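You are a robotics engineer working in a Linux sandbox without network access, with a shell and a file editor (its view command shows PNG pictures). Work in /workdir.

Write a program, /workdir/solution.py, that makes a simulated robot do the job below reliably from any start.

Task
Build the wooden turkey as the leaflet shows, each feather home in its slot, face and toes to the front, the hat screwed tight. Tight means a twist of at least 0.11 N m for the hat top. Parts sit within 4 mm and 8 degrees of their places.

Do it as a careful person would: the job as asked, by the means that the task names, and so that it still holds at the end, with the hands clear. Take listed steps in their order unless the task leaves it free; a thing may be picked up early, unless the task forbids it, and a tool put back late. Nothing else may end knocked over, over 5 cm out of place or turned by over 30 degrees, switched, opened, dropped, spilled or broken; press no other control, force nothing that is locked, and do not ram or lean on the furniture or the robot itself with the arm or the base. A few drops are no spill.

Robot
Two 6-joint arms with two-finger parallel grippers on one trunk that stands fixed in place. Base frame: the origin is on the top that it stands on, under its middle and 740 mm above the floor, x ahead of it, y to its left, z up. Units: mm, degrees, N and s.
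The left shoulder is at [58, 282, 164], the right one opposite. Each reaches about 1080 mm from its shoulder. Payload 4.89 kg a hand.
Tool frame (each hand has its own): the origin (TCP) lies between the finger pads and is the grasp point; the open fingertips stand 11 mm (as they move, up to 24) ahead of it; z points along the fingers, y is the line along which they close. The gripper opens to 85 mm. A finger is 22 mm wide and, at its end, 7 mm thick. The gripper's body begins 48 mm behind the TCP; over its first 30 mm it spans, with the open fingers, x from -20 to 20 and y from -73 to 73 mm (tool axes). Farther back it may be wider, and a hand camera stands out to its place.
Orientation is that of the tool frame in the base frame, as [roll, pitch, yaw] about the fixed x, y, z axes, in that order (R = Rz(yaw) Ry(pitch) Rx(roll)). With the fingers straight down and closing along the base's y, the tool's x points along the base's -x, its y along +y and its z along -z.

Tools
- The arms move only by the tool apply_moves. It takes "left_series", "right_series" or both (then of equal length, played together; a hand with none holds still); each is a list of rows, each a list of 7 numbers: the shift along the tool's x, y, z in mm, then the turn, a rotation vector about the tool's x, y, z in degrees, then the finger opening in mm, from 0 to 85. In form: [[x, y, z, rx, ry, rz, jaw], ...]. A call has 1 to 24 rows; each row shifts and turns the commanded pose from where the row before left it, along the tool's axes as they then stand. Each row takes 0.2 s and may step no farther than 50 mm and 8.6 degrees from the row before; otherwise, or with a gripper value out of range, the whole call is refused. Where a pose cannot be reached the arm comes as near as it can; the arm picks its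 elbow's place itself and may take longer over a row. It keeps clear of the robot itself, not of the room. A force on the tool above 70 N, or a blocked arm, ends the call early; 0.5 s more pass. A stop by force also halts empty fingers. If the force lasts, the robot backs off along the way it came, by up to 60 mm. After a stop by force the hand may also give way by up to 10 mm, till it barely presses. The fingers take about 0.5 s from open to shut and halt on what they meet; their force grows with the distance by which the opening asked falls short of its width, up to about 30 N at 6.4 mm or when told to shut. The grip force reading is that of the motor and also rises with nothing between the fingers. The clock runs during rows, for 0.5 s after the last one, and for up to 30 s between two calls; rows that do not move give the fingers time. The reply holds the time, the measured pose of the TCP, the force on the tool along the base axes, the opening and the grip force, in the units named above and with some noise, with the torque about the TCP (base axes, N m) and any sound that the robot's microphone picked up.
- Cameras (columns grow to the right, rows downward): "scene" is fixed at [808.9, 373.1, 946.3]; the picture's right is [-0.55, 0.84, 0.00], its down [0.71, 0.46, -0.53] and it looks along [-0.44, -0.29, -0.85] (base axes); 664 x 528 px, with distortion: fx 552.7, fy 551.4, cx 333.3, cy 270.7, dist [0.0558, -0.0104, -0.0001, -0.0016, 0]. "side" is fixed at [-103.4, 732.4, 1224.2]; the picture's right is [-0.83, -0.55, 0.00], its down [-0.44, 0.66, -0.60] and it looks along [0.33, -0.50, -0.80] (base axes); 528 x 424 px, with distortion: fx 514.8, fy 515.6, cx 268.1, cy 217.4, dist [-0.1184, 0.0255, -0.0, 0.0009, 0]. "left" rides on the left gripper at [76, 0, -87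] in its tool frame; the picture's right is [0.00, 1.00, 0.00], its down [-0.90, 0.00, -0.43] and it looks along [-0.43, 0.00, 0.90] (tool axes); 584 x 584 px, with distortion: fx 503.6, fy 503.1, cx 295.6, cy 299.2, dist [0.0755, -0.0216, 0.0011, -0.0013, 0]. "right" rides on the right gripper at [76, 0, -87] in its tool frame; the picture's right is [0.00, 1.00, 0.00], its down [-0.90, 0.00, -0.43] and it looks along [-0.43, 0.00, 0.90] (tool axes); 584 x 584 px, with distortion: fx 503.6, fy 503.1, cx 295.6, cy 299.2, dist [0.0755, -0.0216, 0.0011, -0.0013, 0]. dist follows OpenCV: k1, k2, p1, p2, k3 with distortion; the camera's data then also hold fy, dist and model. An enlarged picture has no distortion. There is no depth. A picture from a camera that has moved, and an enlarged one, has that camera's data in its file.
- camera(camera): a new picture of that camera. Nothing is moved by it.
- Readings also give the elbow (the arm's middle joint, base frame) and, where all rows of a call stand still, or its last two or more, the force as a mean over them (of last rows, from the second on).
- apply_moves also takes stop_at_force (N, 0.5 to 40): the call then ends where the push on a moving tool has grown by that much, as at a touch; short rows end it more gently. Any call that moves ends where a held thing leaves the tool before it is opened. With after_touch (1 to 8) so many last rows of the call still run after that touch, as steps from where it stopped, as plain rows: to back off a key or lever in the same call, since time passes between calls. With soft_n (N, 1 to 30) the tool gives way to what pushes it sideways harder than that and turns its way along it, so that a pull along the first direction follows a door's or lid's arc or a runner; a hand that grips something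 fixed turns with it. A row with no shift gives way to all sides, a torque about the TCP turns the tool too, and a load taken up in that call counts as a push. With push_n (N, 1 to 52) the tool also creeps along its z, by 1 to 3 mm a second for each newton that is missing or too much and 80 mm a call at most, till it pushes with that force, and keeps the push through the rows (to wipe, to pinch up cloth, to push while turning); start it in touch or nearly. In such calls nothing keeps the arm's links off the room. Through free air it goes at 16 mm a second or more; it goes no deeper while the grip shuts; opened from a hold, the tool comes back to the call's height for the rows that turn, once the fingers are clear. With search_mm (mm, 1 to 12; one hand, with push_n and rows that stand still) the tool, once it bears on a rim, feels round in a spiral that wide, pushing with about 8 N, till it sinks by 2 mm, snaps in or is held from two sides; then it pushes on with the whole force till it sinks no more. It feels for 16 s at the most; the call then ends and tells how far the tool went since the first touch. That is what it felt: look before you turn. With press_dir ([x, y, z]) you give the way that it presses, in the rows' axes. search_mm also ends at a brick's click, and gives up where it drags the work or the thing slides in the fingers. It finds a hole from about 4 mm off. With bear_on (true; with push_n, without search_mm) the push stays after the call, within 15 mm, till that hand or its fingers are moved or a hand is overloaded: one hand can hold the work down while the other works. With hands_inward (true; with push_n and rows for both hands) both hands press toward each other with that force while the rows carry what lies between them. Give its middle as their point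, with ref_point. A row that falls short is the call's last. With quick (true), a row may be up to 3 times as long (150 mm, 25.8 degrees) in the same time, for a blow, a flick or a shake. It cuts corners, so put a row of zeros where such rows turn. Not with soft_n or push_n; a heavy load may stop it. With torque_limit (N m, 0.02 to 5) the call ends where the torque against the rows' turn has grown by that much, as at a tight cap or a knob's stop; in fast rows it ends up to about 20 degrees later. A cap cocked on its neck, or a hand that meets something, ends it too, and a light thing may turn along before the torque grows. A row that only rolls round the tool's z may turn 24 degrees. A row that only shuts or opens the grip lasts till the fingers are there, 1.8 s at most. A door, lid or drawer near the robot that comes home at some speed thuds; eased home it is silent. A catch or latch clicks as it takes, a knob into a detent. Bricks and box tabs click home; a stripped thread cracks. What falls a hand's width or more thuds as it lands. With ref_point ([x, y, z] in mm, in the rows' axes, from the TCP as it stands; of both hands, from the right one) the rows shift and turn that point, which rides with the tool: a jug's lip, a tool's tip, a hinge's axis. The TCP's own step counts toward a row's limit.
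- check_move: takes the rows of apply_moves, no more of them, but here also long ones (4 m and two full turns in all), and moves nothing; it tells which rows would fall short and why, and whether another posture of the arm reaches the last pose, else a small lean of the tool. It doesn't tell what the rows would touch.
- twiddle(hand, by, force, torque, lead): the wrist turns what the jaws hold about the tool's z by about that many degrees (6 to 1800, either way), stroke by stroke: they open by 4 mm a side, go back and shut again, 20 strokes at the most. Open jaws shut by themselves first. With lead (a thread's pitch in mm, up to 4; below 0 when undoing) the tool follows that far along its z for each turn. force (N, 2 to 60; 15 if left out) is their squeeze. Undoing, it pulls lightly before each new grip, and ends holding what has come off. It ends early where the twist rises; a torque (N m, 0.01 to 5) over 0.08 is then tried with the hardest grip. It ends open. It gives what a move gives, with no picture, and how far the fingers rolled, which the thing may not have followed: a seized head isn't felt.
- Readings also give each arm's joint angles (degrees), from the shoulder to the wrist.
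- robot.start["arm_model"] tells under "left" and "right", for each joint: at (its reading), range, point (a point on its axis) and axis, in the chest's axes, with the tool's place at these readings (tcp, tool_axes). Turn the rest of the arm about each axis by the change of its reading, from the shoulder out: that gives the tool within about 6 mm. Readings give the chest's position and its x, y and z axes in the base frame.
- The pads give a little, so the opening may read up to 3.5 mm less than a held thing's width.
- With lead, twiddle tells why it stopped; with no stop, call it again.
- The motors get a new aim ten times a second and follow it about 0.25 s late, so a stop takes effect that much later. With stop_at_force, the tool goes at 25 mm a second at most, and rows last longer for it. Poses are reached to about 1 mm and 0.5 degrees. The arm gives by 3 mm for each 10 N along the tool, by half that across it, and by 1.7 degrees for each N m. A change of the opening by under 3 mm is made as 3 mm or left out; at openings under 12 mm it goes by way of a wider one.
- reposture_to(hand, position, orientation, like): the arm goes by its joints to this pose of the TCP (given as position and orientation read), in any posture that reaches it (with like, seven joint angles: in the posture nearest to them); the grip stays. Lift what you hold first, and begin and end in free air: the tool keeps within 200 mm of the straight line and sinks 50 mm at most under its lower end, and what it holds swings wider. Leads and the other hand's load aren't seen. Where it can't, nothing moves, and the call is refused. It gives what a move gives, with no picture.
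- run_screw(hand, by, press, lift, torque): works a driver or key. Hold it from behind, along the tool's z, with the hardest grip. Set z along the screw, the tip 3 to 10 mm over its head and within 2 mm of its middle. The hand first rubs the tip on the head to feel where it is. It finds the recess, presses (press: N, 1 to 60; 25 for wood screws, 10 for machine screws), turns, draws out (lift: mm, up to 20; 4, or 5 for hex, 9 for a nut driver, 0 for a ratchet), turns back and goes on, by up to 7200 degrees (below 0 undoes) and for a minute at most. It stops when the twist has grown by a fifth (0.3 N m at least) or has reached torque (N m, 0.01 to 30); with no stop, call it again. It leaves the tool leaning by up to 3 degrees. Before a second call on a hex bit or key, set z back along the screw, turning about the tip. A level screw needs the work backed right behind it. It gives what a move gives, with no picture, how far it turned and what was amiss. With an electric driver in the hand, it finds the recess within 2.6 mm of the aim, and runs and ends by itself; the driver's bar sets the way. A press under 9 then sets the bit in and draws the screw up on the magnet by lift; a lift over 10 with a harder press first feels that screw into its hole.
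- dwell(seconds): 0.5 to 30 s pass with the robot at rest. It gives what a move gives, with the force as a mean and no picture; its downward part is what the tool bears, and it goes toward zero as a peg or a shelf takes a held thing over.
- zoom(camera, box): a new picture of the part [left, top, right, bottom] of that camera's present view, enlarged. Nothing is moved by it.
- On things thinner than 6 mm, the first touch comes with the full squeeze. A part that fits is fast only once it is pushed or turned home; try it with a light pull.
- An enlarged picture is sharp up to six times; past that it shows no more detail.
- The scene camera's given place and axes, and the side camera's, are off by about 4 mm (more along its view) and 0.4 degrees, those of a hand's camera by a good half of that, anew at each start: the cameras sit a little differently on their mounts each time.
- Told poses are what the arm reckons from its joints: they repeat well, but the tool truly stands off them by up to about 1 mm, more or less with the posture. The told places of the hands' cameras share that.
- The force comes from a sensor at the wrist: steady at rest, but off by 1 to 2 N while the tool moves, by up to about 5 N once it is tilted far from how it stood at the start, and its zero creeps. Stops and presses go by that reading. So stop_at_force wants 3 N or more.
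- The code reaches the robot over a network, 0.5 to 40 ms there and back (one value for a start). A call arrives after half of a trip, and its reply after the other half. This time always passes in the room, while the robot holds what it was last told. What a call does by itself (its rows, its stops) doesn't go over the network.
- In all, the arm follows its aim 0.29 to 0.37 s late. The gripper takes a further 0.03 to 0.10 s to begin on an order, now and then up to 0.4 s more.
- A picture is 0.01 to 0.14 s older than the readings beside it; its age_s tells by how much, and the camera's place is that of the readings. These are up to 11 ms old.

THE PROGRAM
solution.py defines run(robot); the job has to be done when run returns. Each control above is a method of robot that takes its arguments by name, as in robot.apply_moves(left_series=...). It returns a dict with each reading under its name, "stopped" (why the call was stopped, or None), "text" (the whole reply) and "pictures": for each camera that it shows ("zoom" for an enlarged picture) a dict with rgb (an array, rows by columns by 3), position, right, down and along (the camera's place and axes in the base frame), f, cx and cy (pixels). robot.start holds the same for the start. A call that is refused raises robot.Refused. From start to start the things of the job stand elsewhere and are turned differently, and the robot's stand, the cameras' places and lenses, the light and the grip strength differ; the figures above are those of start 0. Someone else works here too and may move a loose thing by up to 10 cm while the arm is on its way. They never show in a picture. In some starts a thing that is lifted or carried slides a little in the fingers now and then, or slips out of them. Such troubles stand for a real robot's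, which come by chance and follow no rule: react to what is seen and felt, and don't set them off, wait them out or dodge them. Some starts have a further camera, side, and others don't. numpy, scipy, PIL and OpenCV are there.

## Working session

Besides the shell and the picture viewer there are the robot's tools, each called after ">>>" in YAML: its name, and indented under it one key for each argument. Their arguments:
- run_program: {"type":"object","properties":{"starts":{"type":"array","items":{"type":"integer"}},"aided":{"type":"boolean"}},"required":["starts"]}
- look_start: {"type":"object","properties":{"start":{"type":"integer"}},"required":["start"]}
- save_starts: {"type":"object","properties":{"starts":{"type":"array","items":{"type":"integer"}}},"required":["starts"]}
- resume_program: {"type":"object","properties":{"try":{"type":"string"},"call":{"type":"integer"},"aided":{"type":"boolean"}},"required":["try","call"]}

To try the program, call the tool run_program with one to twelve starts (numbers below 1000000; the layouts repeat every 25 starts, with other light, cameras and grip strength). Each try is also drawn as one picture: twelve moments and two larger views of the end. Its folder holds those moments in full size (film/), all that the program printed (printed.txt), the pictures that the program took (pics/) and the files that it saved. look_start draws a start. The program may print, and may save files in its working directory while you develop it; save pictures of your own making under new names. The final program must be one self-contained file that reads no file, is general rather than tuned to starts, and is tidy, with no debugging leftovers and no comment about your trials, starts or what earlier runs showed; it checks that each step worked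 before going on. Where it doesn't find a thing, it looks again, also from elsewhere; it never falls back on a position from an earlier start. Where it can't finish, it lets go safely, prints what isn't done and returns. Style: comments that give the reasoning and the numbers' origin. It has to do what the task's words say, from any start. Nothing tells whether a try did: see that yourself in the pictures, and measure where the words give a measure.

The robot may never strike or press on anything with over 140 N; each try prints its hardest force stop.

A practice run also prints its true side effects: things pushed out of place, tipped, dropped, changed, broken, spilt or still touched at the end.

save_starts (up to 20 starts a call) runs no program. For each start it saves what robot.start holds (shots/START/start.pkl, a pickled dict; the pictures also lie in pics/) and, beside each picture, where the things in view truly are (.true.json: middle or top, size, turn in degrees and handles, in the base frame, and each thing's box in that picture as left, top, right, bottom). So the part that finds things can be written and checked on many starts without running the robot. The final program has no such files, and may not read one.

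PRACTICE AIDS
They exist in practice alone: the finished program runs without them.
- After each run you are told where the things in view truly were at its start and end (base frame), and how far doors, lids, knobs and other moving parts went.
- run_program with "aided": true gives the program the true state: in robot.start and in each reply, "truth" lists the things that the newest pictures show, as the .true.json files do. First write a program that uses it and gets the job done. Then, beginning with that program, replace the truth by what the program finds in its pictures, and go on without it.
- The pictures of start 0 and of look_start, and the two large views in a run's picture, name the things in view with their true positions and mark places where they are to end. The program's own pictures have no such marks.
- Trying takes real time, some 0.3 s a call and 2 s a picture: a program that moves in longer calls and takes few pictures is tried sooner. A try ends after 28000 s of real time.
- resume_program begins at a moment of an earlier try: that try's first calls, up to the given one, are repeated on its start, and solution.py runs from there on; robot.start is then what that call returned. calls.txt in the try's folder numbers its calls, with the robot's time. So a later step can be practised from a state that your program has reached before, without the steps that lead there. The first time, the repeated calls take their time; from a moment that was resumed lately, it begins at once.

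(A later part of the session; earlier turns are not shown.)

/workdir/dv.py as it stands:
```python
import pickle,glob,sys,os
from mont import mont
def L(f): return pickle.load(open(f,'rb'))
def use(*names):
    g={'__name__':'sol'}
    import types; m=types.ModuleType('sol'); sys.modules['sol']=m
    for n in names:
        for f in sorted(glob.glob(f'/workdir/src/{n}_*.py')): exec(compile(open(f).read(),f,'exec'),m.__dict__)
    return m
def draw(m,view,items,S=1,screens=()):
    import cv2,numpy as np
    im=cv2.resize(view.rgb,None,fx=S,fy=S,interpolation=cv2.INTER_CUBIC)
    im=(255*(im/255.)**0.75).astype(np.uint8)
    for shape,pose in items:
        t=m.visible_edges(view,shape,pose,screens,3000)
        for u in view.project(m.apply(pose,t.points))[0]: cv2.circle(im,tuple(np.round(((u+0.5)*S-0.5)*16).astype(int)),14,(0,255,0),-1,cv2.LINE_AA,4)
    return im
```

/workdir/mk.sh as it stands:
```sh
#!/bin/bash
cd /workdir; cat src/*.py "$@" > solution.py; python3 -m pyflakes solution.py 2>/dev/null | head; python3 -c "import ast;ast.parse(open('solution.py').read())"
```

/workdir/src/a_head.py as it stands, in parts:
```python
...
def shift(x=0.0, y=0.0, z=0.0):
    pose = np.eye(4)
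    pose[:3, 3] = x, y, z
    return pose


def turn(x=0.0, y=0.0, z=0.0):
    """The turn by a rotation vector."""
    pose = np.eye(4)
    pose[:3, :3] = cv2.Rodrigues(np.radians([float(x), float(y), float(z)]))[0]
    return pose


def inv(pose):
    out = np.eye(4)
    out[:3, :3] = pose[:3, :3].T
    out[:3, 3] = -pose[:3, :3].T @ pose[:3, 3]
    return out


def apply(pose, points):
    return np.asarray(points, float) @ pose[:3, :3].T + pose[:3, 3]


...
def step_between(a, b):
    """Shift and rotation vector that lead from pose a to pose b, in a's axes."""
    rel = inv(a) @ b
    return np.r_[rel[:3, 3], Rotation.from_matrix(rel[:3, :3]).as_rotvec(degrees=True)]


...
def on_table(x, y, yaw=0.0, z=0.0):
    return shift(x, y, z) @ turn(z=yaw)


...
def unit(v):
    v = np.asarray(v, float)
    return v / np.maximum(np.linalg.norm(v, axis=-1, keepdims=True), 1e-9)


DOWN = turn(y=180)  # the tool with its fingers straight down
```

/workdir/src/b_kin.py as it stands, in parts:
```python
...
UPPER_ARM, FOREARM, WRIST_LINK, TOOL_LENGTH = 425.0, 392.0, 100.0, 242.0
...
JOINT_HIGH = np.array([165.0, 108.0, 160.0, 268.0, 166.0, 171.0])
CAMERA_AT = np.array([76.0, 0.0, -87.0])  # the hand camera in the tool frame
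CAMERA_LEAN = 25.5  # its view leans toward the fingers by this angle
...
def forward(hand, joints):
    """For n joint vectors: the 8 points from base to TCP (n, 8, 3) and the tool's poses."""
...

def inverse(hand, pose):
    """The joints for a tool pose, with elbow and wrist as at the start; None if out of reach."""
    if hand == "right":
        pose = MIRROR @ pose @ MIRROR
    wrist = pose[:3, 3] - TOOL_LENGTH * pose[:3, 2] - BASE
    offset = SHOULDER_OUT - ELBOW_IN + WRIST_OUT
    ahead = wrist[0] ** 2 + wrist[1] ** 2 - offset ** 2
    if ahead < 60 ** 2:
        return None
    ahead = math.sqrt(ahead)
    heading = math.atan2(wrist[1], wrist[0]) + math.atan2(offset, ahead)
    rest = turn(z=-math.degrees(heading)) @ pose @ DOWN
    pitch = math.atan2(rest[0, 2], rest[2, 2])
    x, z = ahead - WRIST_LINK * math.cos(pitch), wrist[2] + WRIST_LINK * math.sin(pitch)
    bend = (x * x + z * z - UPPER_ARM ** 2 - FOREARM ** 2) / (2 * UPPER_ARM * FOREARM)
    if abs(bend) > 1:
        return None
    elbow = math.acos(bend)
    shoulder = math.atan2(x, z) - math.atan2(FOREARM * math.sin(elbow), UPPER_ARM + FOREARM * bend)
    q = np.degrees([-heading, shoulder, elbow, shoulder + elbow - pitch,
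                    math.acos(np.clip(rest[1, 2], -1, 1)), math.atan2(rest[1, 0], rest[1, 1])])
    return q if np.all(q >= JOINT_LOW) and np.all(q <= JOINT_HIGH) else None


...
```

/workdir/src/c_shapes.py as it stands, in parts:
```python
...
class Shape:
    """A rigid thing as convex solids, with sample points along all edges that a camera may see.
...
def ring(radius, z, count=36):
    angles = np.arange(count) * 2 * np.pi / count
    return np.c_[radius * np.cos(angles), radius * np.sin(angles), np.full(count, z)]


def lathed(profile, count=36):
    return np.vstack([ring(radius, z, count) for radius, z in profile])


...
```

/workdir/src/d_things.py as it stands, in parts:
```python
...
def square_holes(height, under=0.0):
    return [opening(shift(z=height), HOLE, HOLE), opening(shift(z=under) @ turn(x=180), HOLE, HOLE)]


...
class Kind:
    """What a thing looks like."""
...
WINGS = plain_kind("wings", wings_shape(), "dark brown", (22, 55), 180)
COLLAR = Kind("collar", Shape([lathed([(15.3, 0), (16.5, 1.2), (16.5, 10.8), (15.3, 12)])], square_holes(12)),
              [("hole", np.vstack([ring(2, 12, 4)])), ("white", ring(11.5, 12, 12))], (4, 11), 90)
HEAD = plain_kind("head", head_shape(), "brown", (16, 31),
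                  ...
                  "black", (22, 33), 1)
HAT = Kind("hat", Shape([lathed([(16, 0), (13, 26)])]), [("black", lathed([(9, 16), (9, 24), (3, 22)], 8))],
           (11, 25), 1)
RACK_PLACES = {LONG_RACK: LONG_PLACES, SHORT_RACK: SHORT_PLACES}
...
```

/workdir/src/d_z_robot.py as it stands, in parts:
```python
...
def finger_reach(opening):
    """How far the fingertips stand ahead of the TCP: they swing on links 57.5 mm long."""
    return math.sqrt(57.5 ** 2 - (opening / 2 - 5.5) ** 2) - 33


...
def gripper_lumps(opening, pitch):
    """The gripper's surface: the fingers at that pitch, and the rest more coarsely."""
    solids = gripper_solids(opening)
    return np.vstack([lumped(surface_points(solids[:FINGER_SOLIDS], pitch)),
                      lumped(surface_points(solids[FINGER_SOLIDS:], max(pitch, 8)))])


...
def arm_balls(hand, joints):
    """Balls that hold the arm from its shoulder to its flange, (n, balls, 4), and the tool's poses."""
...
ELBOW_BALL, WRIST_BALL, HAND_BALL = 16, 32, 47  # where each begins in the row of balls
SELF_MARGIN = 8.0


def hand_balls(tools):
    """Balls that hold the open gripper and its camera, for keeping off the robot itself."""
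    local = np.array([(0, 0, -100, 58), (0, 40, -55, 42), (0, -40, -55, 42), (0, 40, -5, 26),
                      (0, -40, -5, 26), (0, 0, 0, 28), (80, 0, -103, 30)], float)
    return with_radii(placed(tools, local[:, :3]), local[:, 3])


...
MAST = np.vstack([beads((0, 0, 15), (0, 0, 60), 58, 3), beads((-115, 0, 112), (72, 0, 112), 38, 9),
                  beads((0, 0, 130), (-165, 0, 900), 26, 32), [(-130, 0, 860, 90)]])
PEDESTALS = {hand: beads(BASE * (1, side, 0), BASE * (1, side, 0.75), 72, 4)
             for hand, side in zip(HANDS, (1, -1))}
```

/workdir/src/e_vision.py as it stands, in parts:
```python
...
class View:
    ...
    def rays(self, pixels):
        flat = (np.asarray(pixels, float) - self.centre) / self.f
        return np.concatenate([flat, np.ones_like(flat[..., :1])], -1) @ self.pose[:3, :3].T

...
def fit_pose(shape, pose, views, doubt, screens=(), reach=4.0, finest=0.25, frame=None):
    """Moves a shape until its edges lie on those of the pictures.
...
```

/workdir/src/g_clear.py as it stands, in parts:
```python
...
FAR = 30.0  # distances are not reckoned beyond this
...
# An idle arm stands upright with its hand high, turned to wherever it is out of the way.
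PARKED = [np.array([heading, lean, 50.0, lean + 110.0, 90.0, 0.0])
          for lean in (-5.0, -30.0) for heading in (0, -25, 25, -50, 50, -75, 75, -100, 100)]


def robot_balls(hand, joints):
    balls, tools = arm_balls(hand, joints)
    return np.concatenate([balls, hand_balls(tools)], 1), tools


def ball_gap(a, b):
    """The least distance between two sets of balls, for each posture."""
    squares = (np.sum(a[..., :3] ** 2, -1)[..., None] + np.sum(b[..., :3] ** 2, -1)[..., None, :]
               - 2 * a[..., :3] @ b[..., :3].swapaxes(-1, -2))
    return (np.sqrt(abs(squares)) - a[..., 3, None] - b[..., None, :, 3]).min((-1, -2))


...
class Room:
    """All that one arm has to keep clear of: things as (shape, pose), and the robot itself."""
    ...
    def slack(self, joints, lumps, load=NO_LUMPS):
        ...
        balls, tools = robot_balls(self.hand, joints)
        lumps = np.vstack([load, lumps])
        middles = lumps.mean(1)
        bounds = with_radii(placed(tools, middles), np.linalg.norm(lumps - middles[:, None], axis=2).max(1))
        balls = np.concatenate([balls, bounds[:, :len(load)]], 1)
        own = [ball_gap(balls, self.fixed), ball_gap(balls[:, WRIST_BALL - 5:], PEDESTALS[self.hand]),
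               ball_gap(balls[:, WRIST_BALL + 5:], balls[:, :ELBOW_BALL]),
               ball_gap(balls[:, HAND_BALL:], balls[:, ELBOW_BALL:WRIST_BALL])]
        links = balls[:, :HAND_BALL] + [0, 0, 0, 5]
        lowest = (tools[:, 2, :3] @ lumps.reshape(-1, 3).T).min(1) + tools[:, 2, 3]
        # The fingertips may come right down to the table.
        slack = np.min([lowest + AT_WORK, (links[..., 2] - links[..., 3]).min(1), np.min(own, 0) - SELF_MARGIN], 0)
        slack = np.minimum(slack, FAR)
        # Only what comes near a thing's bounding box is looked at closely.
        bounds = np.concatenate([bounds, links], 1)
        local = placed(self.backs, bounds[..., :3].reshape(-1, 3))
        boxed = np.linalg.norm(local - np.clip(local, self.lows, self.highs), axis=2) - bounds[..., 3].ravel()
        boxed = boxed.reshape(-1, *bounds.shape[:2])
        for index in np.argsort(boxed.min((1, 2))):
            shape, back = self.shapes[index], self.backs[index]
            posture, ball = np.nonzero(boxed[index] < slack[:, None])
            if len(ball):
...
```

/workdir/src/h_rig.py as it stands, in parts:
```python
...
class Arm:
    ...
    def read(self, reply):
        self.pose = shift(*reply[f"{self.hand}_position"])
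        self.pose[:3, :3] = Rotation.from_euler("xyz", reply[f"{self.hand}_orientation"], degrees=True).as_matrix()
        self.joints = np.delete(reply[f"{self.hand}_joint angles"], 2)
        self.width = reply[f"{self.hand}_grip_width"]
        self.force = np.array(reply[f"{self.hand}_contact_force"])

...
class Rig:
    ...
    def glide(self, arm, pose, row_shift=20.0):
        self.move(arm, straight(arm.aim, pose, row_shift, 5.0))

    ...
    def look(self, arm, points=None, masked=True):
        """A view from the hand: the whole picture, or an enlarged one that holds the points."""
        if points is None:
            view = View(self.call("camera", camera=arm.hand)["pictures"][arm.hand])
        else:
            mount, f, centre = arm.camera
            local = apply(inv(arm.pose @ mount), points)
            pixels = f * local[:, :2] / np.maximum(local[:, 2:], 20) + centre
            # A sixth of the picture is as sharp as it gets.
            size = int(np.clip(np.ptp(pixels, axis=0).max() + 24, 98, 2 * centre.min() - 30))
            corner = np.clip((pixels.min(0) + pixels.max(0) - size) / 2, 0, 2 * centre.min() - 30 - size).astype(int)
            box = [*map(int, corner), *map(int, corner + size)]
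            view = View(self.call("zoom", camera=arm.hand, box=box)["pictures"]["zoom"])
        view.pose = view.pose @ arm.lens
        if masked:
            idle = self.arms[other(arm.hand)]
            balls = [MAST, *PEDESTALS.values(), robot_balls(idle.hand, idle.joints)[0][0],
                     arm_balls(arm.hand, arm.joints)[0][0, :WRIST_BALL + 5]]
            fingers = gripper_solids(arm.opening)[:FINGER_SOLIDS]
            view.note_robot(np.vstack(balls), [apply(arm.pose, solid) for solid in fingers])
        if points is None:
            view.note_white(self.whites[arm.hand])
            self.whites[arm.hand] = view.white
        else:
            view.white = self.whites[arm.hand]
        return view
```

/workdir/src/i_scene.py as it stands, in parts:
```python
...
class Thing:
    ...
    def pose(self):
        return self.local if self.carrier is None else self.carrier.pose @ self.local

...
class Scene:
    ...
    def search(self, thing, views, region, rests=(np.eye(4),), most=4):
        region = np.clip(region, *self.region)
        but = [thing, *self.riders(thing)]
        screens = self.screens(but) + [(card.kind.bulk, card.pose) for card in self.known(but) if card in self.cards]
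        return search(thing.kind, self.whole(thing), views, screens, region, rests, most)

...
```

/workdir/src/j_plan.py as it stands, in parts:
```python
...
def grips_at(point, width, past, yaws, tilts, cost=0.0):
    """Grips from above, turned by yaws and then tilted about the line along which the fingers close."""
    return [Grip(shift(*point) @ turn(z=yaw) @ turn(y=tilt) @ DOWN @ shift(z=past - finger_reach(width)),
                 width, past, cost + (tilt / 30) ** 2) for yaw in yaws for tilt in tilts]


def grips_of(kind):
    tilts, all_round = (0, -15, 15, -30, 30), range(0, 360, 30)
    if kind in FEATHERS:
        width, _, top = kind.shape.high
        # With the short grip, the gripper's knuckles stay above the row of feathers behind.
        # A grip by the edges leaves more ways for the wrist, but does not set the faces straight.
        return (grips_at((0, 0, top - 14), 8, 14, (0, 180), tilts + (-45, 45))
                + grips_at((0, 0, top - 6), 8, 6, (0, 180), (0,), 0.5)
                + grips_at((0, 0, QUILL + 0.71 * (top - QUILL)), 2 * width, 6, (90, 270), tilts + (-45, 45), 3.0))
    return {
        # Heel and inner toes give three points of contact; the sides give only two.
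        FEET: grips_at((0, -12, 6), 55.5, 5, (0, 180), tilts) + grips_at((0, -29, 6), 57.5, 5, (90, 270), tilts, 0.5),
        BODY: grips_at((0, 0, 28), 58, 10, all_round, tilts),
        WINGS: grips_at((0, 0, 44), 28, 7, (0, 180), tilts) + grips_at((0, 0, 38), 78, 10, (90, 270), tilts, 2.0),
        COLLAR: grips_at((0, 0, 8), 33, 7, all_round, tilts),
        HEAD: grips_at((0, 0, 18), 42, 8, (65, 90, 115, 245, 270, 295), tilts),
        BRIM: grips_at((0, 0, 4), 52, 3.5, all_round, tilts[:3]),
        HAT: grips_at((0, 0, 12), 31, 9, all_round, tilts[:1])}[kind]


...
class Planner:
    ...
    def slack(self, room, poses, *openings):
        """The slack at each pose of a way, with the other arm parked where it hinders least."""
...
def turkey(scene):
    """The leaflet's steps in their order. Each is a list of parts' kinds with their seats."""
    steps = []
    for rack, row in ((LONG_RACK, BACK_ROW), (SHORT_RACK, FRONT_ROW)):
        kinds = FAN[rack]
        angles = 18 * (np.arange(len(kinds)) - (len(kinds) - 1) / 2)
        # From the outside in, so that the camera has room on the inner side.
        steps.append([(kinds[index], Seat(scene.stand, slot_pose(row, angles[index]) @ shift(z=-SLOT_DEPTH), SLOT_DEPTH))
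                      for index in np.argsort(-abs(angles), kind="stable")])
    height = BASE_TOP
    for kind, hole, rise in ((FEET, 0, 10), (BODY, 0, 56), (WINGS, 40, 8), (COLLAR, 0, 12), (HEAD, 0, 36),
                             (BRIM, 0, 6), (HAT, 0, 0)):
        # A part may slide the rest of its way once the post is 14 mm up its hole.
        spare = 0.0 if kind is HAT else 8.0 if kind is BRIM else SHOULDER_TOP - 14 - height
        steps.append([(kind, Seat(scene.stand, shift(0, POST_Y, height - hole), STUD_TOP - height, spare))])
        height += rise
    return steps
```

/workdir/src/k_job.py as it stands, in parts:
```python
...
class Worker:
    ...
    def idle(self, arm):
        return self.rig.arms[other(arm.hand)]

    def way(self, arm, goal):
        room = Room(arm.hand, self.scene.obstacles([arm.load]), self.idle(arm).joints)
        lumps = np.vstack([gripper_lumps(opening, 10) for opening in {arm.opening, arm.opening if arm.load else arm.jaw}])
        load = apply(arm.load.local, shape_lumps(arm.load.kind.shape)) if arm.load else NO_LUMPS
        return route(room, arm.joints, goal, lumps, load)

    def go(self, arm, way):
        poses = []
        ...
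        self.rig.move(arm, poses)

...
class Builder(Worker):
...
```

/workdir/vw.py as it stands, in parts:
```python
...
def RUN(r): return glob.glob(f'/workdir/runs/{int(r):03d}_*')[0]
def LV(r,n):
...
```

View /workdir/v/a.png

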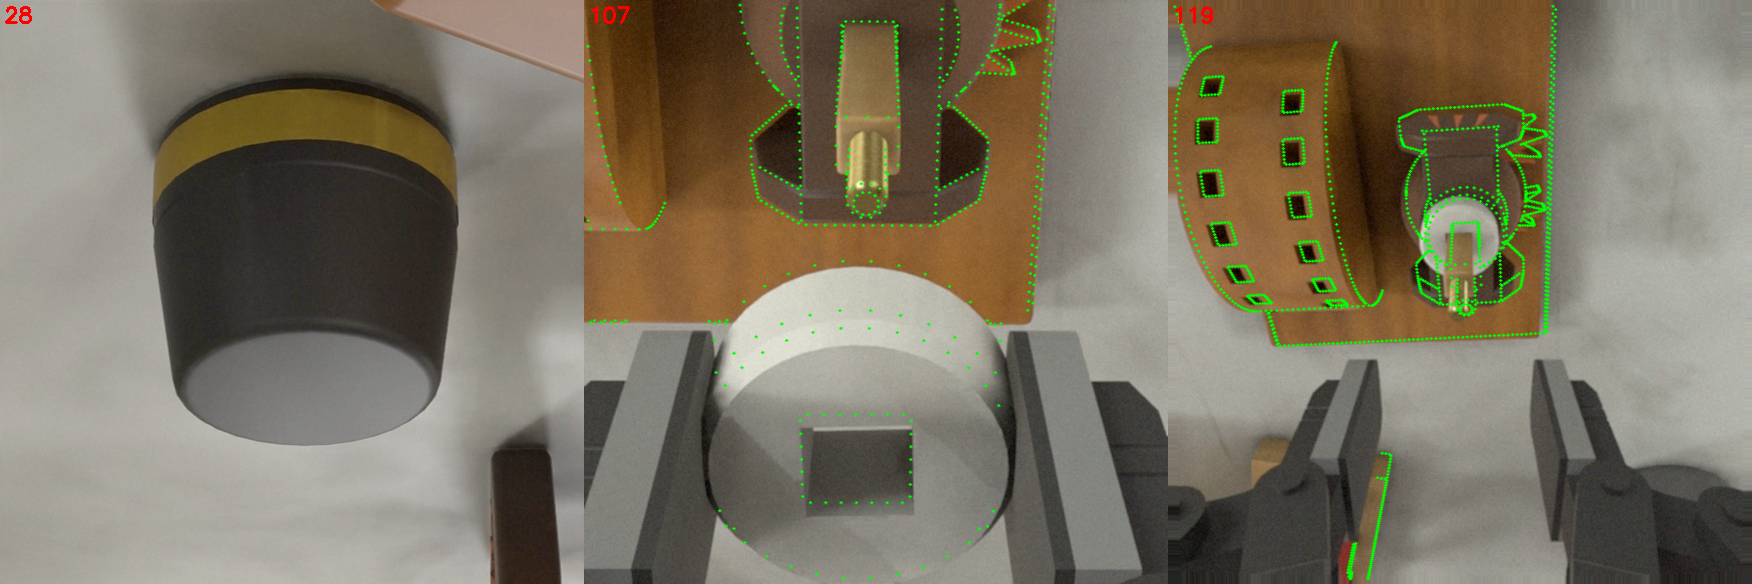

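```bash
cd /workdir && cat > t15.py <<'EOF'
from vw import *
from scipy.optimize import least_squares
v=LV(13,28)
def on_z(v,px,z):
    r=v.rays(np.array(px,float)); return v.pose[:3,3]+r*(z-v.pose[2,3])/r[2]
eye=v.pose[:3,3]
near=on_z(v,(305,78),0); d=unit((near-eye)*[1,1,0])
# radius from the band's silhouette
a,b=unit(v.rays(np.array([153,200.]))),unit(v.rays(np.array([458,200.])))
for R in (15.5,16):
    c=near+d*R; dist=np.linalg.norm(c+[0,0,7]-eye); print('R',R,'band radius',dist*np.sin(np.arccos(a@b)/2))
c=near+d*15.8
def zr(px,r):  # height of the near point at radius r
    ray=v.rays(np.array(px,float)); t=((c-eye)@d-r)/(ray@d); return (eye+t*ray)[2]
print('band low',zr((305,89),16.2),'band high',zr((305,139),16.2),'step',zr((305,158),15.8))
for r in (11,11.5,12,12.5,13): print('top r',r,zr((305,331),r),zr((305,445),-r))
a,b=unit(v.rays(np.array([173,385.]))),unit(v.rays(np.array([441,385.]))); print('top sil',np.linalg.norm(c+[0,0,27]-eye)*np.sin(np.arccos(a@b)/2))
a,b=unit(v.rays(np.array([181,392.]))),unit(v.rays(np.array([433,392.]))); print('top face',np.linalg.norm(c+[0,0,28]-eye)*np.sin(np.arccos(a@b)/2))
# collar
vs=[LV(13,107),LV(13,110)]
for v in vs:
  P=[p for k,p,c,b in v.things if k is COLLAR][0]
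  best=[]
  for h in (10,11,12,13):
    for re in (13.5,14,14.5,15,15.5):
      for rm in (15.7,16,16.3):
        sh=Shape([lathed([(re,0),(rm,h/2),(re,h)])],square_holes(h),pitch=1.)
        f=fit_pose(sh,P,[v],[2,.5,2,2,2,3],frame=v.d['tool'],reach=2,finest=.15); best.append((round(f.match,2),h,re,rm,step_between(P,f.pose)))
  for b in sorted(best,key=lambda b:-b[0])[:4]: print(b)
EOF
python3 t15.py; python3 vw.py 13 110- 120- 50-
```

```text
R 15.5 band radius 16.12129727153089
R 16 band radius 16.14775589585208
band low 1.6303771371162554 band high 7.688302151857954 step 9.693165285866883
top r 11 26.779471277955437 28.39797827140245
top r 11.5 27.05500404270329 28.15197851187841
top r 12 27.330536807451125 27.905978752354386
top r 12.5 27.606069572198976 27.659978992830347
top r 13 27.881602336946813 27.413979233306307
top sil 13.64530347356791
top face 12.807690163975382
(np.float64(0.68), 13, 15.5, 15.7, array([-0.35, -0.52,  0.24, -4.54,  0.68,  1.35]))
(np.float64(0.68), 13, 15.5, 16.3, array([-0.36, -0.52,  0.25, -4.54,  0.71,  1.35]))
(np.float64(0.67), 13, 15.5, 16, array([-0.36, -0.51,  0.23, -4.53,  0.73,  1.34]))
(np.float64(0.65), 13, 15, 15.7, array([-0.39, -2.27,  2.64, -4.12,  0.68,  1.04]))
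(np.float64(0.66), 13, 15.5, 16.3, array([ 0.15,  0.31, -1.46, -0.9 , -0.2 ,  0.  ]))
(np.float64(0.65), 13, 15.5, 15.7, array([ 0.16,  0.33, -1.48, -0.9 , -0.23,  0.08]))
(np.float64(0.65), 13, 15.5, 16, array([ 0.16,  0.32, -1.48, -0.9 , -0.22,  0.03]))
(np.float64(0.64), 13, 15, 16.3, array([ 0.02, -1.66,  0.87, -0.52, -0.11, -0.12]))
```

View /workdir/v/a.png

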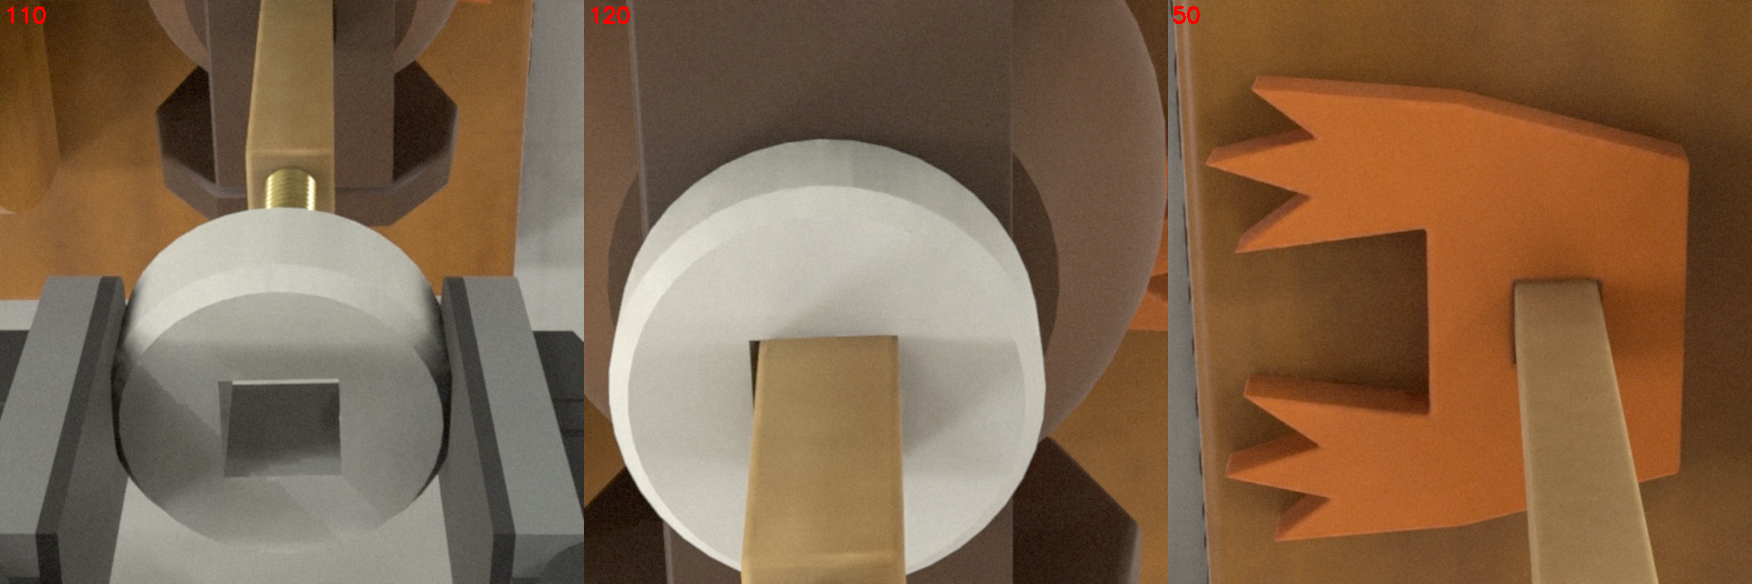

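```bash
cd /workdir && cat > t15.py <<'EOF'
from vw import *
for n,pts in ((110,dict(top_near=(281,293),crease=(281,265),low=(281,208),hole_far=(281,380),hole_near=(281,476))),(107,dict(top_near=(272,346),crease=(272,320),low=(272,267),hole_far=(272,428),hole_near=(272,514)))):
    v=LV(13,n); T=v.d['tool']; eye=apply(inv(T),v.pose[:3,3])
    ray={k:T[:3,:3].T@v.rays(np.array(p,float)) for k,p in pts.items()}
    at=lambda k,z: eye+ray[k]*(z-eye[2])/ray[k][2]
    for zt in (8,9,10,11,12):
        a,b=at('hole_far',zt)[0],at('hole_near',zt)[0]; c=(a+b)/2
        zr=lambda k,r: (eye+ray[k]*(c+r-eye[0])/ray[k][0])[2]
        print(n,'ztop',zt,'hole',round(a-b,1),'centre',round(c,1),'rtop',round(at('top_near',zt)[0]-c,1),'crease z',round(zr('crease',16)-zt,1),'low z at r16,15',round(zr('low',16)-zt,1),round(zr('low',15)-zt,1))
print(finger_reach(32))
EOF
python3 t15.py; grep -n "101 \|102 \|103 " runs/013_start0/calls.txt | head
```

```text
110 ztop 8 hole 10.5 centre 2.0 rtop 14.1 crease z 1.3 low z at r16,15 11.0 12.8
110 ztop 9 hole 10.6 centre 1.2 rtop 14.2 crease z 1.6 low z at r16,15 11.5 13.3
110 ztop 10 hole 10.7 centre 0.4 rtop 14.4 crease z 1.9 low z at r16,15 11.9 13.7
110 ztop 11 hole 10.8 centre -0.4 rtop 14.5 crease z 2.1 low z at r16,15 12.3 14.1
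110 ztop 12 hole 10.9 centre -1.2 rtop 14.7 crease z 2.4 low z at r16,15 12.7 14.5
107 ztop 8 hole 10.2 centre 1.9 rtop 14.1 crease z 1.3 low z at r16,15 11.1 12.9
107 ztop 9 hole 10.3 centre 1.1 rtop 14.2 crease z 1.6 low z at r16,15 11.6 13.3
107 ztop 10 hole 10.4 centre 0.4 rtop 14.4 crease z 1.9 low z at r16,15 12.0 13.8
107 ztop 11 hole 10.5 centre -0.4 rtop 14.5 crease z 2.2 low z at r16,15 12.4 14.2
107 ztop 12 hole 10.6 centre -1.2 rtop 14.7 crease z 2.5 low z at r16,15 12.8 14.6
23.53317610041028
101:101 166.7 s camera
102:102 168.2 s apply_moves
103:103 169.8 s apply_moves
```

```bash
cd /workdir && python3 - <<'EOF'
p='/workdir/src/d_things.py'; s=open(p).read()
s=s.replace('''Shape([lathed([(15.3, 0), (16.5, 1.2), (16.5, 10.8), (15.3, 12)])], square_holes(12)),
              [("hole", np.vstack([ring(2, 12, 4)])), ("white", ring(11.5, 12, 12))], (4, 11), 90)''','''Shape([lathed([(14.4, 0), (16, 2), (16, 12), (14.4, 14)])], square_holes(14), 1.5),
              [("hole", ring(2, 14, 4)), ("white", ring(11, 14, 12))], (4, 11), 90)''')
s=s.replace('''HAT = Kind("hat", Shape([lathed([(16, 0), (13, 26)])]), [("black", lathed([(9, 16), (9, 24), (3, 22)], 8))],
           (11, 25), 1)''','''HAT = Kind("hat", Shape([lathed([(16, 0), (16, 9.7), (13.6, 26.8), (12.6, 27.8)])], pitch=1.5),
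           [("black", lathed([(9, 16), (9, 24), (3, 22)], 8))], (11, 25), 1)''')
open(p,'w').write(s)
p='/workdir/src/j_plan.py'; s=open(p).read()
s=s.replace("(COLLAR, 0, 12)","(COLLAR, 0, 14)").replace("COLLAR: grips_at((0, 0, 8), 33, 7,","COLLAR: grips_at((0, 0, 9), 32, 7,").replace("grips_at((0, 0, 12), 31, 9,","grips_at((0, 0, 7), 32, 4.5,").replace("(0, -12, 6), 55.5,","(0, -12, 6), 56.5,")
open(p,'w').write(s)
EOF
cat > x3.py <<'EOF'

def run(robot):
    B=Builder(robot); rig=B.rig; Lf,Rt=B.arms; rng=np.random.default_rng(1); data=[]
    for a in B.arms: rig.glide(a, shift(z=480-a.pose[2,3])@a.aim,46)
    idles=[PARKED[0],PARKED[4],PARKED[3],PARKED[9+6],inverse('left',on_table(350,150,0,420)@DOWN),inverse('left',on_table(420,200,100,400)@turn(y=20)@DOWN)]
    for qi in idles:
        B.go(Lf,B.way(Lf,qi))
        n=0
        while n<130:
            near=n%3
            p=[rng.uniform(-60,600),rng.uniform(-600,600),rng.uniform(20,650)] if near==0 else [rng.uniform(-60,280),rng.uniform(-400,400),rng.uniform(20,220)] if near==1 else Lf.pose[:3,3]*[.7,1,.6]+rng.normal(0,200,3)
            T=shift(*p)@turn(z=rng.uniform(0,360))@turn(y=rng.uniform(0,50))@turn(z=rng.uniform(0,360))@DOWN
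            q=inverse('right',T)
            if q is None or p[2]<15: continue
            qs=np.linspace(Rt.joints,q,25)[1:]
            if Room('right',[],Lf.joints).slack(qs,gripper_lumps(85,10)).min()>29: continue
            qs=qs[:1+max(np.flatnonzero(np.ones(24)))]
            ps=list(forward('right',qs)[1])
            rows=[[*map(float,step_between(a,b)),85.] for a,b in zip([Rt.aim,*ps],ps)]
            try: r=robot.check_move(right_series=rows)
            except robot.Refused as e: print(e); n+=1; continue
            data.append((Lf.joints,qs,r['text'])); n+=1
    pickle.dump(data,open('probe.pkl','wb'))
    for d in data[:3]: print(d[2][:600])
EOF
./mk.sh devlog.py x3.py
```

```text
(no output)
```

>>> run_program:
  starts: [0]

```text
start 0: the program crashed; ended at 29 s after 396 calls; force stops 0; side effects: none; picture: runs/014_start0/film.png
truly, at the start (base frame, mm): turkey stand middle [245.0, 82.0, 81.0], turned -91.0 degrees; red feather middle [308.0, 331.0, 75.0], turned -107.0 degrees; orange feather middle [356.0, 492.0, 75.0], turned -107.0 degrees; yellow feather middle [393.0, 393.0, 75.0], turned -107.0 degrees; green feather middle [324.0, 385.0, 75.0], turned -107.0 degrees; yellow feather middle [377.0, 340.0, 75.0], turned -107.0 degrees; orange feather middle [340.0, 439.0, 75.0], turned -107.0 degrees; red feather middle [410.0, 447.0, 75.0], turned -107.0 degrees; purple feather middle [377.0, -163.0, 51.0], turned -62.0 degrees; cream feather middle [309.0, -172.0, 51.0], turned -62.0 degrees; blue feather middle [354.0, -121.0, 51.0], turned -62.0 degrees; blue feather middle [286.0, -130.0, 51.0], turned -62.0 degrees; cream feather middle [399.0, -206.0, 51.0], turned -62.0 degrees; purple feather middle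 [331.0, -214.0, 51.0], turned -62.0 degrees; orange feet middle [152.0, 276.0, 5.0], turned -6.0 degrees; turkey body middle [36.0, -280.0, 28.0], turned -138.0 degrees
truly, at the end (base frame, mm): turkey stand middle [245.0, 82.0, 81.0], turned -91.0 degrees; red feather middle [308.0, 331.0, 75.0], turned -107.0 degrees; orange feather middle [356.0, 492.0, 75.0], turned -107.0 degrees; yellow feather middle [393.0, 393.0, 75.0], turned -107.0 degrees; green feather middle [324.0, 385.0, 75.0], turned -107.0 degrees; yellow feather middle [377.0, 340.0, 75.0], turned -107.0 degrees; orange feather middle [340.0, 439.0, 75.0], turned -107.0 degrees; red feather middle [410.0, 447.0, 75.0], turned -107.0 degrees; purple feather middle [377.0, -163.0, 51.0], turned -62.0 degrees; cream feather middle [309.0, -172.0, 51.0], turned -62.0 degrees; blue feather middle [354.0, -121.0, 51.0], turned -62.0 degrees; blue feather middle [286.0, -130.0, 51.0], turned -62.0 degrees; cream feather middle [399.0, -206.0, 51.0], turned -62.0 degrees; purple feather middle [331.0, -214.0, 51.0], turned -62.0 degrees; orange feet middle [152.0, 276.0, 5.0], turned -6.0 degrees; turkey body middle [36.0, -280.0, 28.0], turned -138.0 degrees
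[6 29s]   ! apply_moves left hand out of reach, approached as far as the arm can: row 21 (row 21: the arm can't take that pose from this posture; short by 21.0 mm and 4.0 degrees)
Traceback (most recent call last):
  File "solution.py", line 1788, in run
    B.go(Lf,B.way(Lf,qi))
    ~~~~^^^^^^^^^^^^^^^^^
  File "solution.py", line 1546, in go
    self.rig.move(arm, poses)
    ~~~~~~~~~~~~~^^^^^^^^^^^^
  File "solution.py", line 1141, in move
    raise Setback(f"the {arm.hand} arm did not get through: {stopped or 'it fell short'}")
<run_path>.Setback: the left arm did not get through: it fell short
```

```bash
cd /workdir && python3 - <<'EOF'
p='/workdir/src/g_clear.py'; s=open(p).read()
s=s.replace('''PARKED = [np.array([heading, lean, 50.0, lean + 110.0, 90.0, 0.0])
          for lean in (-5.0, -30.0) for''','''PARKED = [np.array([heading, lean, 50.0 - lean, 90.0, 90.0, 0.0])
          for lean in (-5.0, -25.0) for''')
s=s.replace('''        slack = np.minimum(slack, FAR)
''','''        slack = np.minimum(slack, np.minimum(wrist_ahead(joints) - LEAST_AHEAD, FAR))
''')
open(p,'w').write(s)
p='/workdir/src/b_kin.py'; s=open(p).read()
s=s.replace('''CAMERA_AT =''','''LEAST_AHEAD = 90.0  # with the wrist nearer over the column than this, the column would have to whirl
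CAMERA_AT =''').replace("if ahead < 60 ** 2:","if ahead < LEAST_AHEAD ** 2:")
s=s.replace('''def inverse(hand''','''def wrist_ahead(joints):
    """How far the wrist stands ahead of the column, in the arm's plane."""
    _, shoulder, elbow, wrist = np.radians(np.atleast_2d(joints)[:, :4].T)
    return UPPER_ARM * np.sin(shoulder) + FOREARM * np.sin(shoulder + elbow) + WRIST_LINK * np.cos(shoulder + elbow - wrist)


def inverse(hand''')
open(p,'w').write(s)
EOF
./mk.sh devlog.py x3.py
```

```text
(no output)
```

>>> run_program:
  starts: [0]

```text
start 0: the program ran to its end; ended at 45 s after 788 calls; force stops 0; side effects: none; picture: runs/015_start0/film.png
truly, at the start (base frame, mm): turkey stand middle [245.0, 82.0, 81.0], turned -91.0 degrees; red feather middle [308.0, 331.0, 75.0], turned -107.0 degrees; orange feather middle [356.0, 492.0, 75.0], turned -107.0 degrees; yellow feather middle [393.0, 393.0, 75.0], turned -107.0 degrees; green feather middle [324.0, 385.0, 75.0], turned -107.0 degrees; yellow feather middle [377.0, 340.0, 75.0], turned -107.0 degrees; orange feather middle [340.0, 439.0, 75.0], turned -107.0 degrees; red feather middle [410.0, 447.0, 75.0], turned -107.0 degrees; purple feather middle [377.0, -163.0, 51.0], turned -62.0 degrees; cream feather middle [309.0, -172.0, 51.0], turned -62.0 degrees; blue feather middle [354.0, -121.0, 51.0], turned -62.0 degrees; blue feather middle [286.0, -130.0, 51.0], turned -62.0 degrees; cream feather middle [399.0, -206.0, 51.0], turned -62.0 degrees; purple feather middle [331.0, -214.0, 51.0], turned -62.0 degrees; orange feet middle [152.0, 276.0, 5.0], turned -6.0 degrees; turkey body middle [36.0, -280.0, 28.0], turned -138.0 degrees
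truly, at the end (base frame, mm): turkey stand middle [245.0, 82.0, 81.0], turned -91.0 degrees; red feather middle [308.0, 331.0, 75.0], turned -107.0 degrees; orange feather middle [356.0, 492.0, 75.0], turned -107.0 degrees; yellow feather middle [393.0, 393.0, 75.0], turned -107.0 degrees; green feather middle [324.0, 385.0, 75.0], turned -107.0 degrees; yellow feather middle [377.0, 340.0, 75.0], turned -107.0 degrees; orange feather middle [340.0, 439.0, 75.0], turned -107.0 degrees; red feather middle [410.0, 447.0, 75.0], turned -107.0 degrees; purple feather middle [377.0, -163.0, 51.0], turned -62.0 degrees; cream feather middle [309.0, -172.0, 51.0], turned -62.0 degrees; blue feather middle [354.0, -121.0, 51.0], turned -62.0 degrees; blue feather middle [286.0, -130.0, 51.0], turned -62.0 degrees; cream feather middle [399.0, -206.0, 51.0], turned -62.0 degrees; purple feather middle [331.0, -214.0, 51.0], turned -62.0 degrees; orange feet middle [152.0, 276.0, 5.0], turned -6.0 degrees; turkey body middle [36.0, -280.0, 28.0], turned -138.0 degrees
right hand would fall short: row 24 (row 24: the arm would meet the other arm; short by 34.0 mm and 2.0 degrees; no clear posture reaches the last pose from here)
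every row is in reach
right hand would fall short: row 20, 21, 22, 23, 24 (row 20: the arm would meet the robot's body; short by 37.0 mm and 4.0 degrees; another posture of the arm reaches the last pose)
```

```bash
cd /workdir && cat > t16.py <<'EOF'
from vw import *
import re,collections
data=L(RUN(15)+'/probe.pkl')
G=[('sh',0,5),('up',5,16),('elb',16,21),('fore',21,32),('w1',32,37),('w2',37,42),('w3',42,47),('hand',47,53),('cam',53,54)]
def gaps(qi,q):
    a=robot_balls('right',q)[0][0]; b=robot_balls('left',qi)[0][0]; out={}
    for n,i,j in G:
        out['other',n,'ped']=ball_gap(a[i:j],PEDESTALS['left'])
        for k,u,w in G: out['other',n,k]=ball_gap(a[i:j],b[u:w])
        for k,u,w in (('foot',0,3),('clamp',3,12),('pole',12,99)): out['body',n,k]=ball_gap(a[i:j],MAST[u:w])
        if i>=32:
            out['own',n,'ped']=ball_gap(a[i:j],PEDESTALS['right'])
            for k,u,w in G[:4 if i>=42 else 2]: out['own',n,k]=ball_gap(a[i:j],a[u:w])
    return out
R=collections.defaultdict(list); OK=collections.defaultdict(list); why=collections.Counter()
for qi,qs,t in data:
    mm=re.search(r'\(row (\d+): ([^;]*); short by ([\d.]+)',t)
    first=int(mm[1])-1 if mm else 24
    for q in qs[max(0,first-4):first]:
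        g=gaps(qi,q); k=min(g,key=g.get); OK[k].append(g[k])
    if mm:
        why[mm[2]]+=1
        g=gaps(qi,qs[first]); cls=['other'] if 'other arm' in mm[2] else ['body','own'] if 'body' in mm[2] else ['own','body','other']
        g={k:v for k,v in g.items() if k[0] in cls}; k=min(g,key=g.get); R[mm[2][:28],k].append(g[k])
print(why)
for (w,k),v in sorted(R.items()):
    print(w[14:],k,len(v),'fail max',np.round(sorted(v)[::-1][:5]),'ok min',np.round(sorted(OK[k])[:3]))
EOF
python3 t16.py
```

```text
Counter({'the arm would meet the other arm': 326, "the arm would meet the robot's body": 110})
meet the other ('other', 'cam', 'elb') 5 fail max [21. 11.  7. -8. -9.] ok min [21. 24. 24.]
meet the other ('other', 'cam', 'hand') 6 fail max [-25. -37. -46. -50. -58.] ok min [-65. -51. -50.]
meet the other ('other', 'cam', 'sh') 2 fail max [ -6. -20.] ok min [12. 26. 28.]
meet the other ('other', 'cam', 'up') 13 fail max [  3.   3.   0.  -6. -13.] ok min [-15. -13.  -3.]
meet the other ('other', 'cam', 'w3') 4 fail max [-25. -27. -29. -42.] ok min [-68. -65. -35.]
meet the other ('other', 'fore', 'hand') 2 fail max [ 9. -3.] ok min [ 1.  9. 15.]
meet the other ('other', 'hand', 'cam') 1 fail max [-41.] ok min [-65. -62. -62.]
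meet the other ('other', 'hand', 'elb') 1 fail max [0.] ok min [42. 67.]
meet the other ('other', 'hand', 'hand') 23 fail max [-21. -23. -26. -27. -27.] ok min [-72. -68. -67.]
meet the other ('other', 'hand', 'ped') 5 fail max [ -3. -10. -11. -17. -44.] ok min [-1. 10. 11.]
meet the other ('other', 'hand', 'sh') 36 fail max [16. 15. 13. 10.  8.] ok min [0. 3. 4.]
meet the other ('other', 'hand', 'up') 17 fail max [  0.  -0.  -6.  -8. -10.] ok min [-17. -10.  -6.]
meet the other ('other', 'hand', 'w3') 2 fail max [-33. -35.] ok min [-15.  -4.  11.]
meet the other ('other', 'w1', 'cam') 1 fail max [-34.] ok min [9.]
meet the other ('other', 'w1', 'elb') 2 fail max [-7. -9.] ok min [13. 40. 46.]
meet the other ('other', 'w1', 'hand') 9 fail max [-21. -22. -23. -27. -29.] ok min [-16.  -9.  -9.]
meet the other ('other', 'w1', 'up') 4 fail max [-14. -17. -32. -32.] ok min [ 3. 13. 23.]
meet the other ('other', 'w1', 'w3') 1 fail max [-27.] ok min [-5. 18. 21.]
meet the other ('other', 'w2', 'cam') 9 fail max [-17. -18. -22. -26. -26.] ok min [-17. -17. -10.]
meet the other ('other', 'w2', 'elb') 10 fail max [18. 17. 16.  7.  0.] ok min [16. 22. 23.]
meet the other ('other', 'w2', 'hand') 50 fail max [ -3.  -7.  -8. -12. -12.] ok min [-20. -15. -14.]
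meet the other ('other', 'w2', 'sh') 1 fail max [-30.] ok min [ 3. 37.]
meet the other ('other', 'w2', 'up') 15 fail max [ -4.  -8. -14. -14. -17.] ok min [-6. -5. -3.]
meet the other ('other', 'w2', 'w3') 9 fail max [-12. -15. -19. -23. -24.] ok min [-7. -6. -3.]
meet the other ('other', 'w3', 'cam') 21 fail max [-10. -18. -20. -21. -22.] ok min [-37. -36. -36.]
meet the other ('other', 'w3', 'elb') 11 fail max [33. 30. 23. 18. 17.] ok min [17. 25. 26.]
meet the other ('other', 'w3', 'fore') 1 fail max [-30.] ok min [-3. 12. 13.]
meet the other ('other', 'w3', 'hand') 47 fail max [ -9. -10. -10. -10. -12.] ok min [-21. -17. -16.]
meet the other ('other', 'w3', 'sh') 2 fail max [ -3. -26.] ok min []
meet the other ('other', 'w3', 'up') 9 fail max [ 30.  20.  10.  -1. -13.] ok min [-9. -1.  0.]
meet the other ('other', 'w3', 'w2') 3 fail max [-15. -18. -49.] ok min [-12.  12.  27.]
meet the other ('other', 'w3', 'w3') 4 fail max [-16. -21. -31. -49.] ok min [-5.  9. 18.]
meet the robot ('body', 'cam', 'clamp') 1 fail max [-31.] ok min [-39. -30. -28.]
meet the robot ('body', 'cam', 'pole') 7 fail max [-27. -30. -33. -34. -42.] ok min [-28. -26. -20.]
meet the robot ('body', 'elb', 'pole') 7 fail max [21. -2. -7. -7. -7.] ok min [-2. -1.  2.]
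meet the robot ('body', 'fore', 'pole') 1 fail max [-57.] ok min [-27.   6.  40.]
meet the robot ('body', 'hand', 'clamp') 12 fail max [-34. -42. -42. -43. -50.] ok min [-69. -68. -55.]
meet the robot ('body', 'hand', 'foot') 3 fail max [-44. -50. -76.] ok min [-13.   2.  45.]
meet the robot ('body', 'hand', 'pole') 18 fail max [-16. -18. -19. -25. -25.] ok min [-42. -32. -27.]
meet the robot ('body', 'w1', 'pole') 2 fail max [-34. -44.] ok min [-23. -23. -22.]
meet the robot ('body', 'w2', 'pole') 17 fail max [-22. -26. -31. -34. -38.] ok min [-28. -20. -20.]
meet the robot ('body', 'w3', 'clamp') 1 fail max [-29.] ok min [45.]
meet the robot ('body', 'w3', 'pole') 8 fail max [-25. -32. -34. -41. -44.] ok min [-43. -42. -38.]
meet the robot ('own', 'cam', 'sh') 4 fail max [ -6. -13. -14. -20.] ok min [ 5. 10. 14.]
meet the robot ('own', 'hand', 'ped') 2 fail max [ -6. -10.] ok min [11. 18. 20.]
meet the robot ('own', 'hand', 'sh') 26 fail max [19. 12. 12. 10.  7.] ok min [1. 5. 7.]
meet the robot ('own', 'w2', 'up') 1 fail max [24.] ok min [23. 30. 35.]
```

```bash
cd /workdir && python3 - <<'EOF'
p='/workdir/src/g_clear.py'; s=open(p).read()
s=s.replace('''def robot_balls(hand, joints):
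    balls, tools = arm_balls(hand, joints)
    return np.concatenate([balls, hand_balls(tools)], 1), tools
''','''def robot_balls(hand, joints):
    """Balls round an arm and its hand, as wide as the robot keeps off itself, and the tool's poses."""
    balls, tools = arm_balls(hand, joints)
    return np.concatenate([balls + PADDING, hand_balls(tools)], 1), tools
''').replace("links = balls[:, :HAND_BALL] + [0, 0, 0, 5]","links = balls[:, :HAND_BALL] - PADDING + [0, 0, 0, 5]")
open(p,'w').write(s)
p='/workdir/src/d_z_robot.py'; s=open(p).read()
s=s.replace('''SELF_MARGIN = 8.0
''','''# By check_move's answers, the robot keeps this far off itself, and farther off its shoulders and elbows.
SELF_MARGIN = 8.0
PADDING = np.outer([12] * 5 + [8] * 8 + [25] * 8 + [0] * 26, [0, 0, 0, 1])
''')
open(p,'w').write(s)
p='/workdir/src/h_rig.py'; s=open(p).read()
s=s.replace('''            balls = [MAST, *PEDESTALS.values(), robot_balls(idle.hand, idle.joints)[0][0],
''','''            balls = [MAST, *PEDESTALS.values(), arm_balls(idle.hand, idle.joints)[0][0], hand_balls(idle.pose[None])[0],
''')
open(p,'w').write(s)
EOF
python3 vw.py 13 62 65 75 43 88 95
```

```text
(no output)
```

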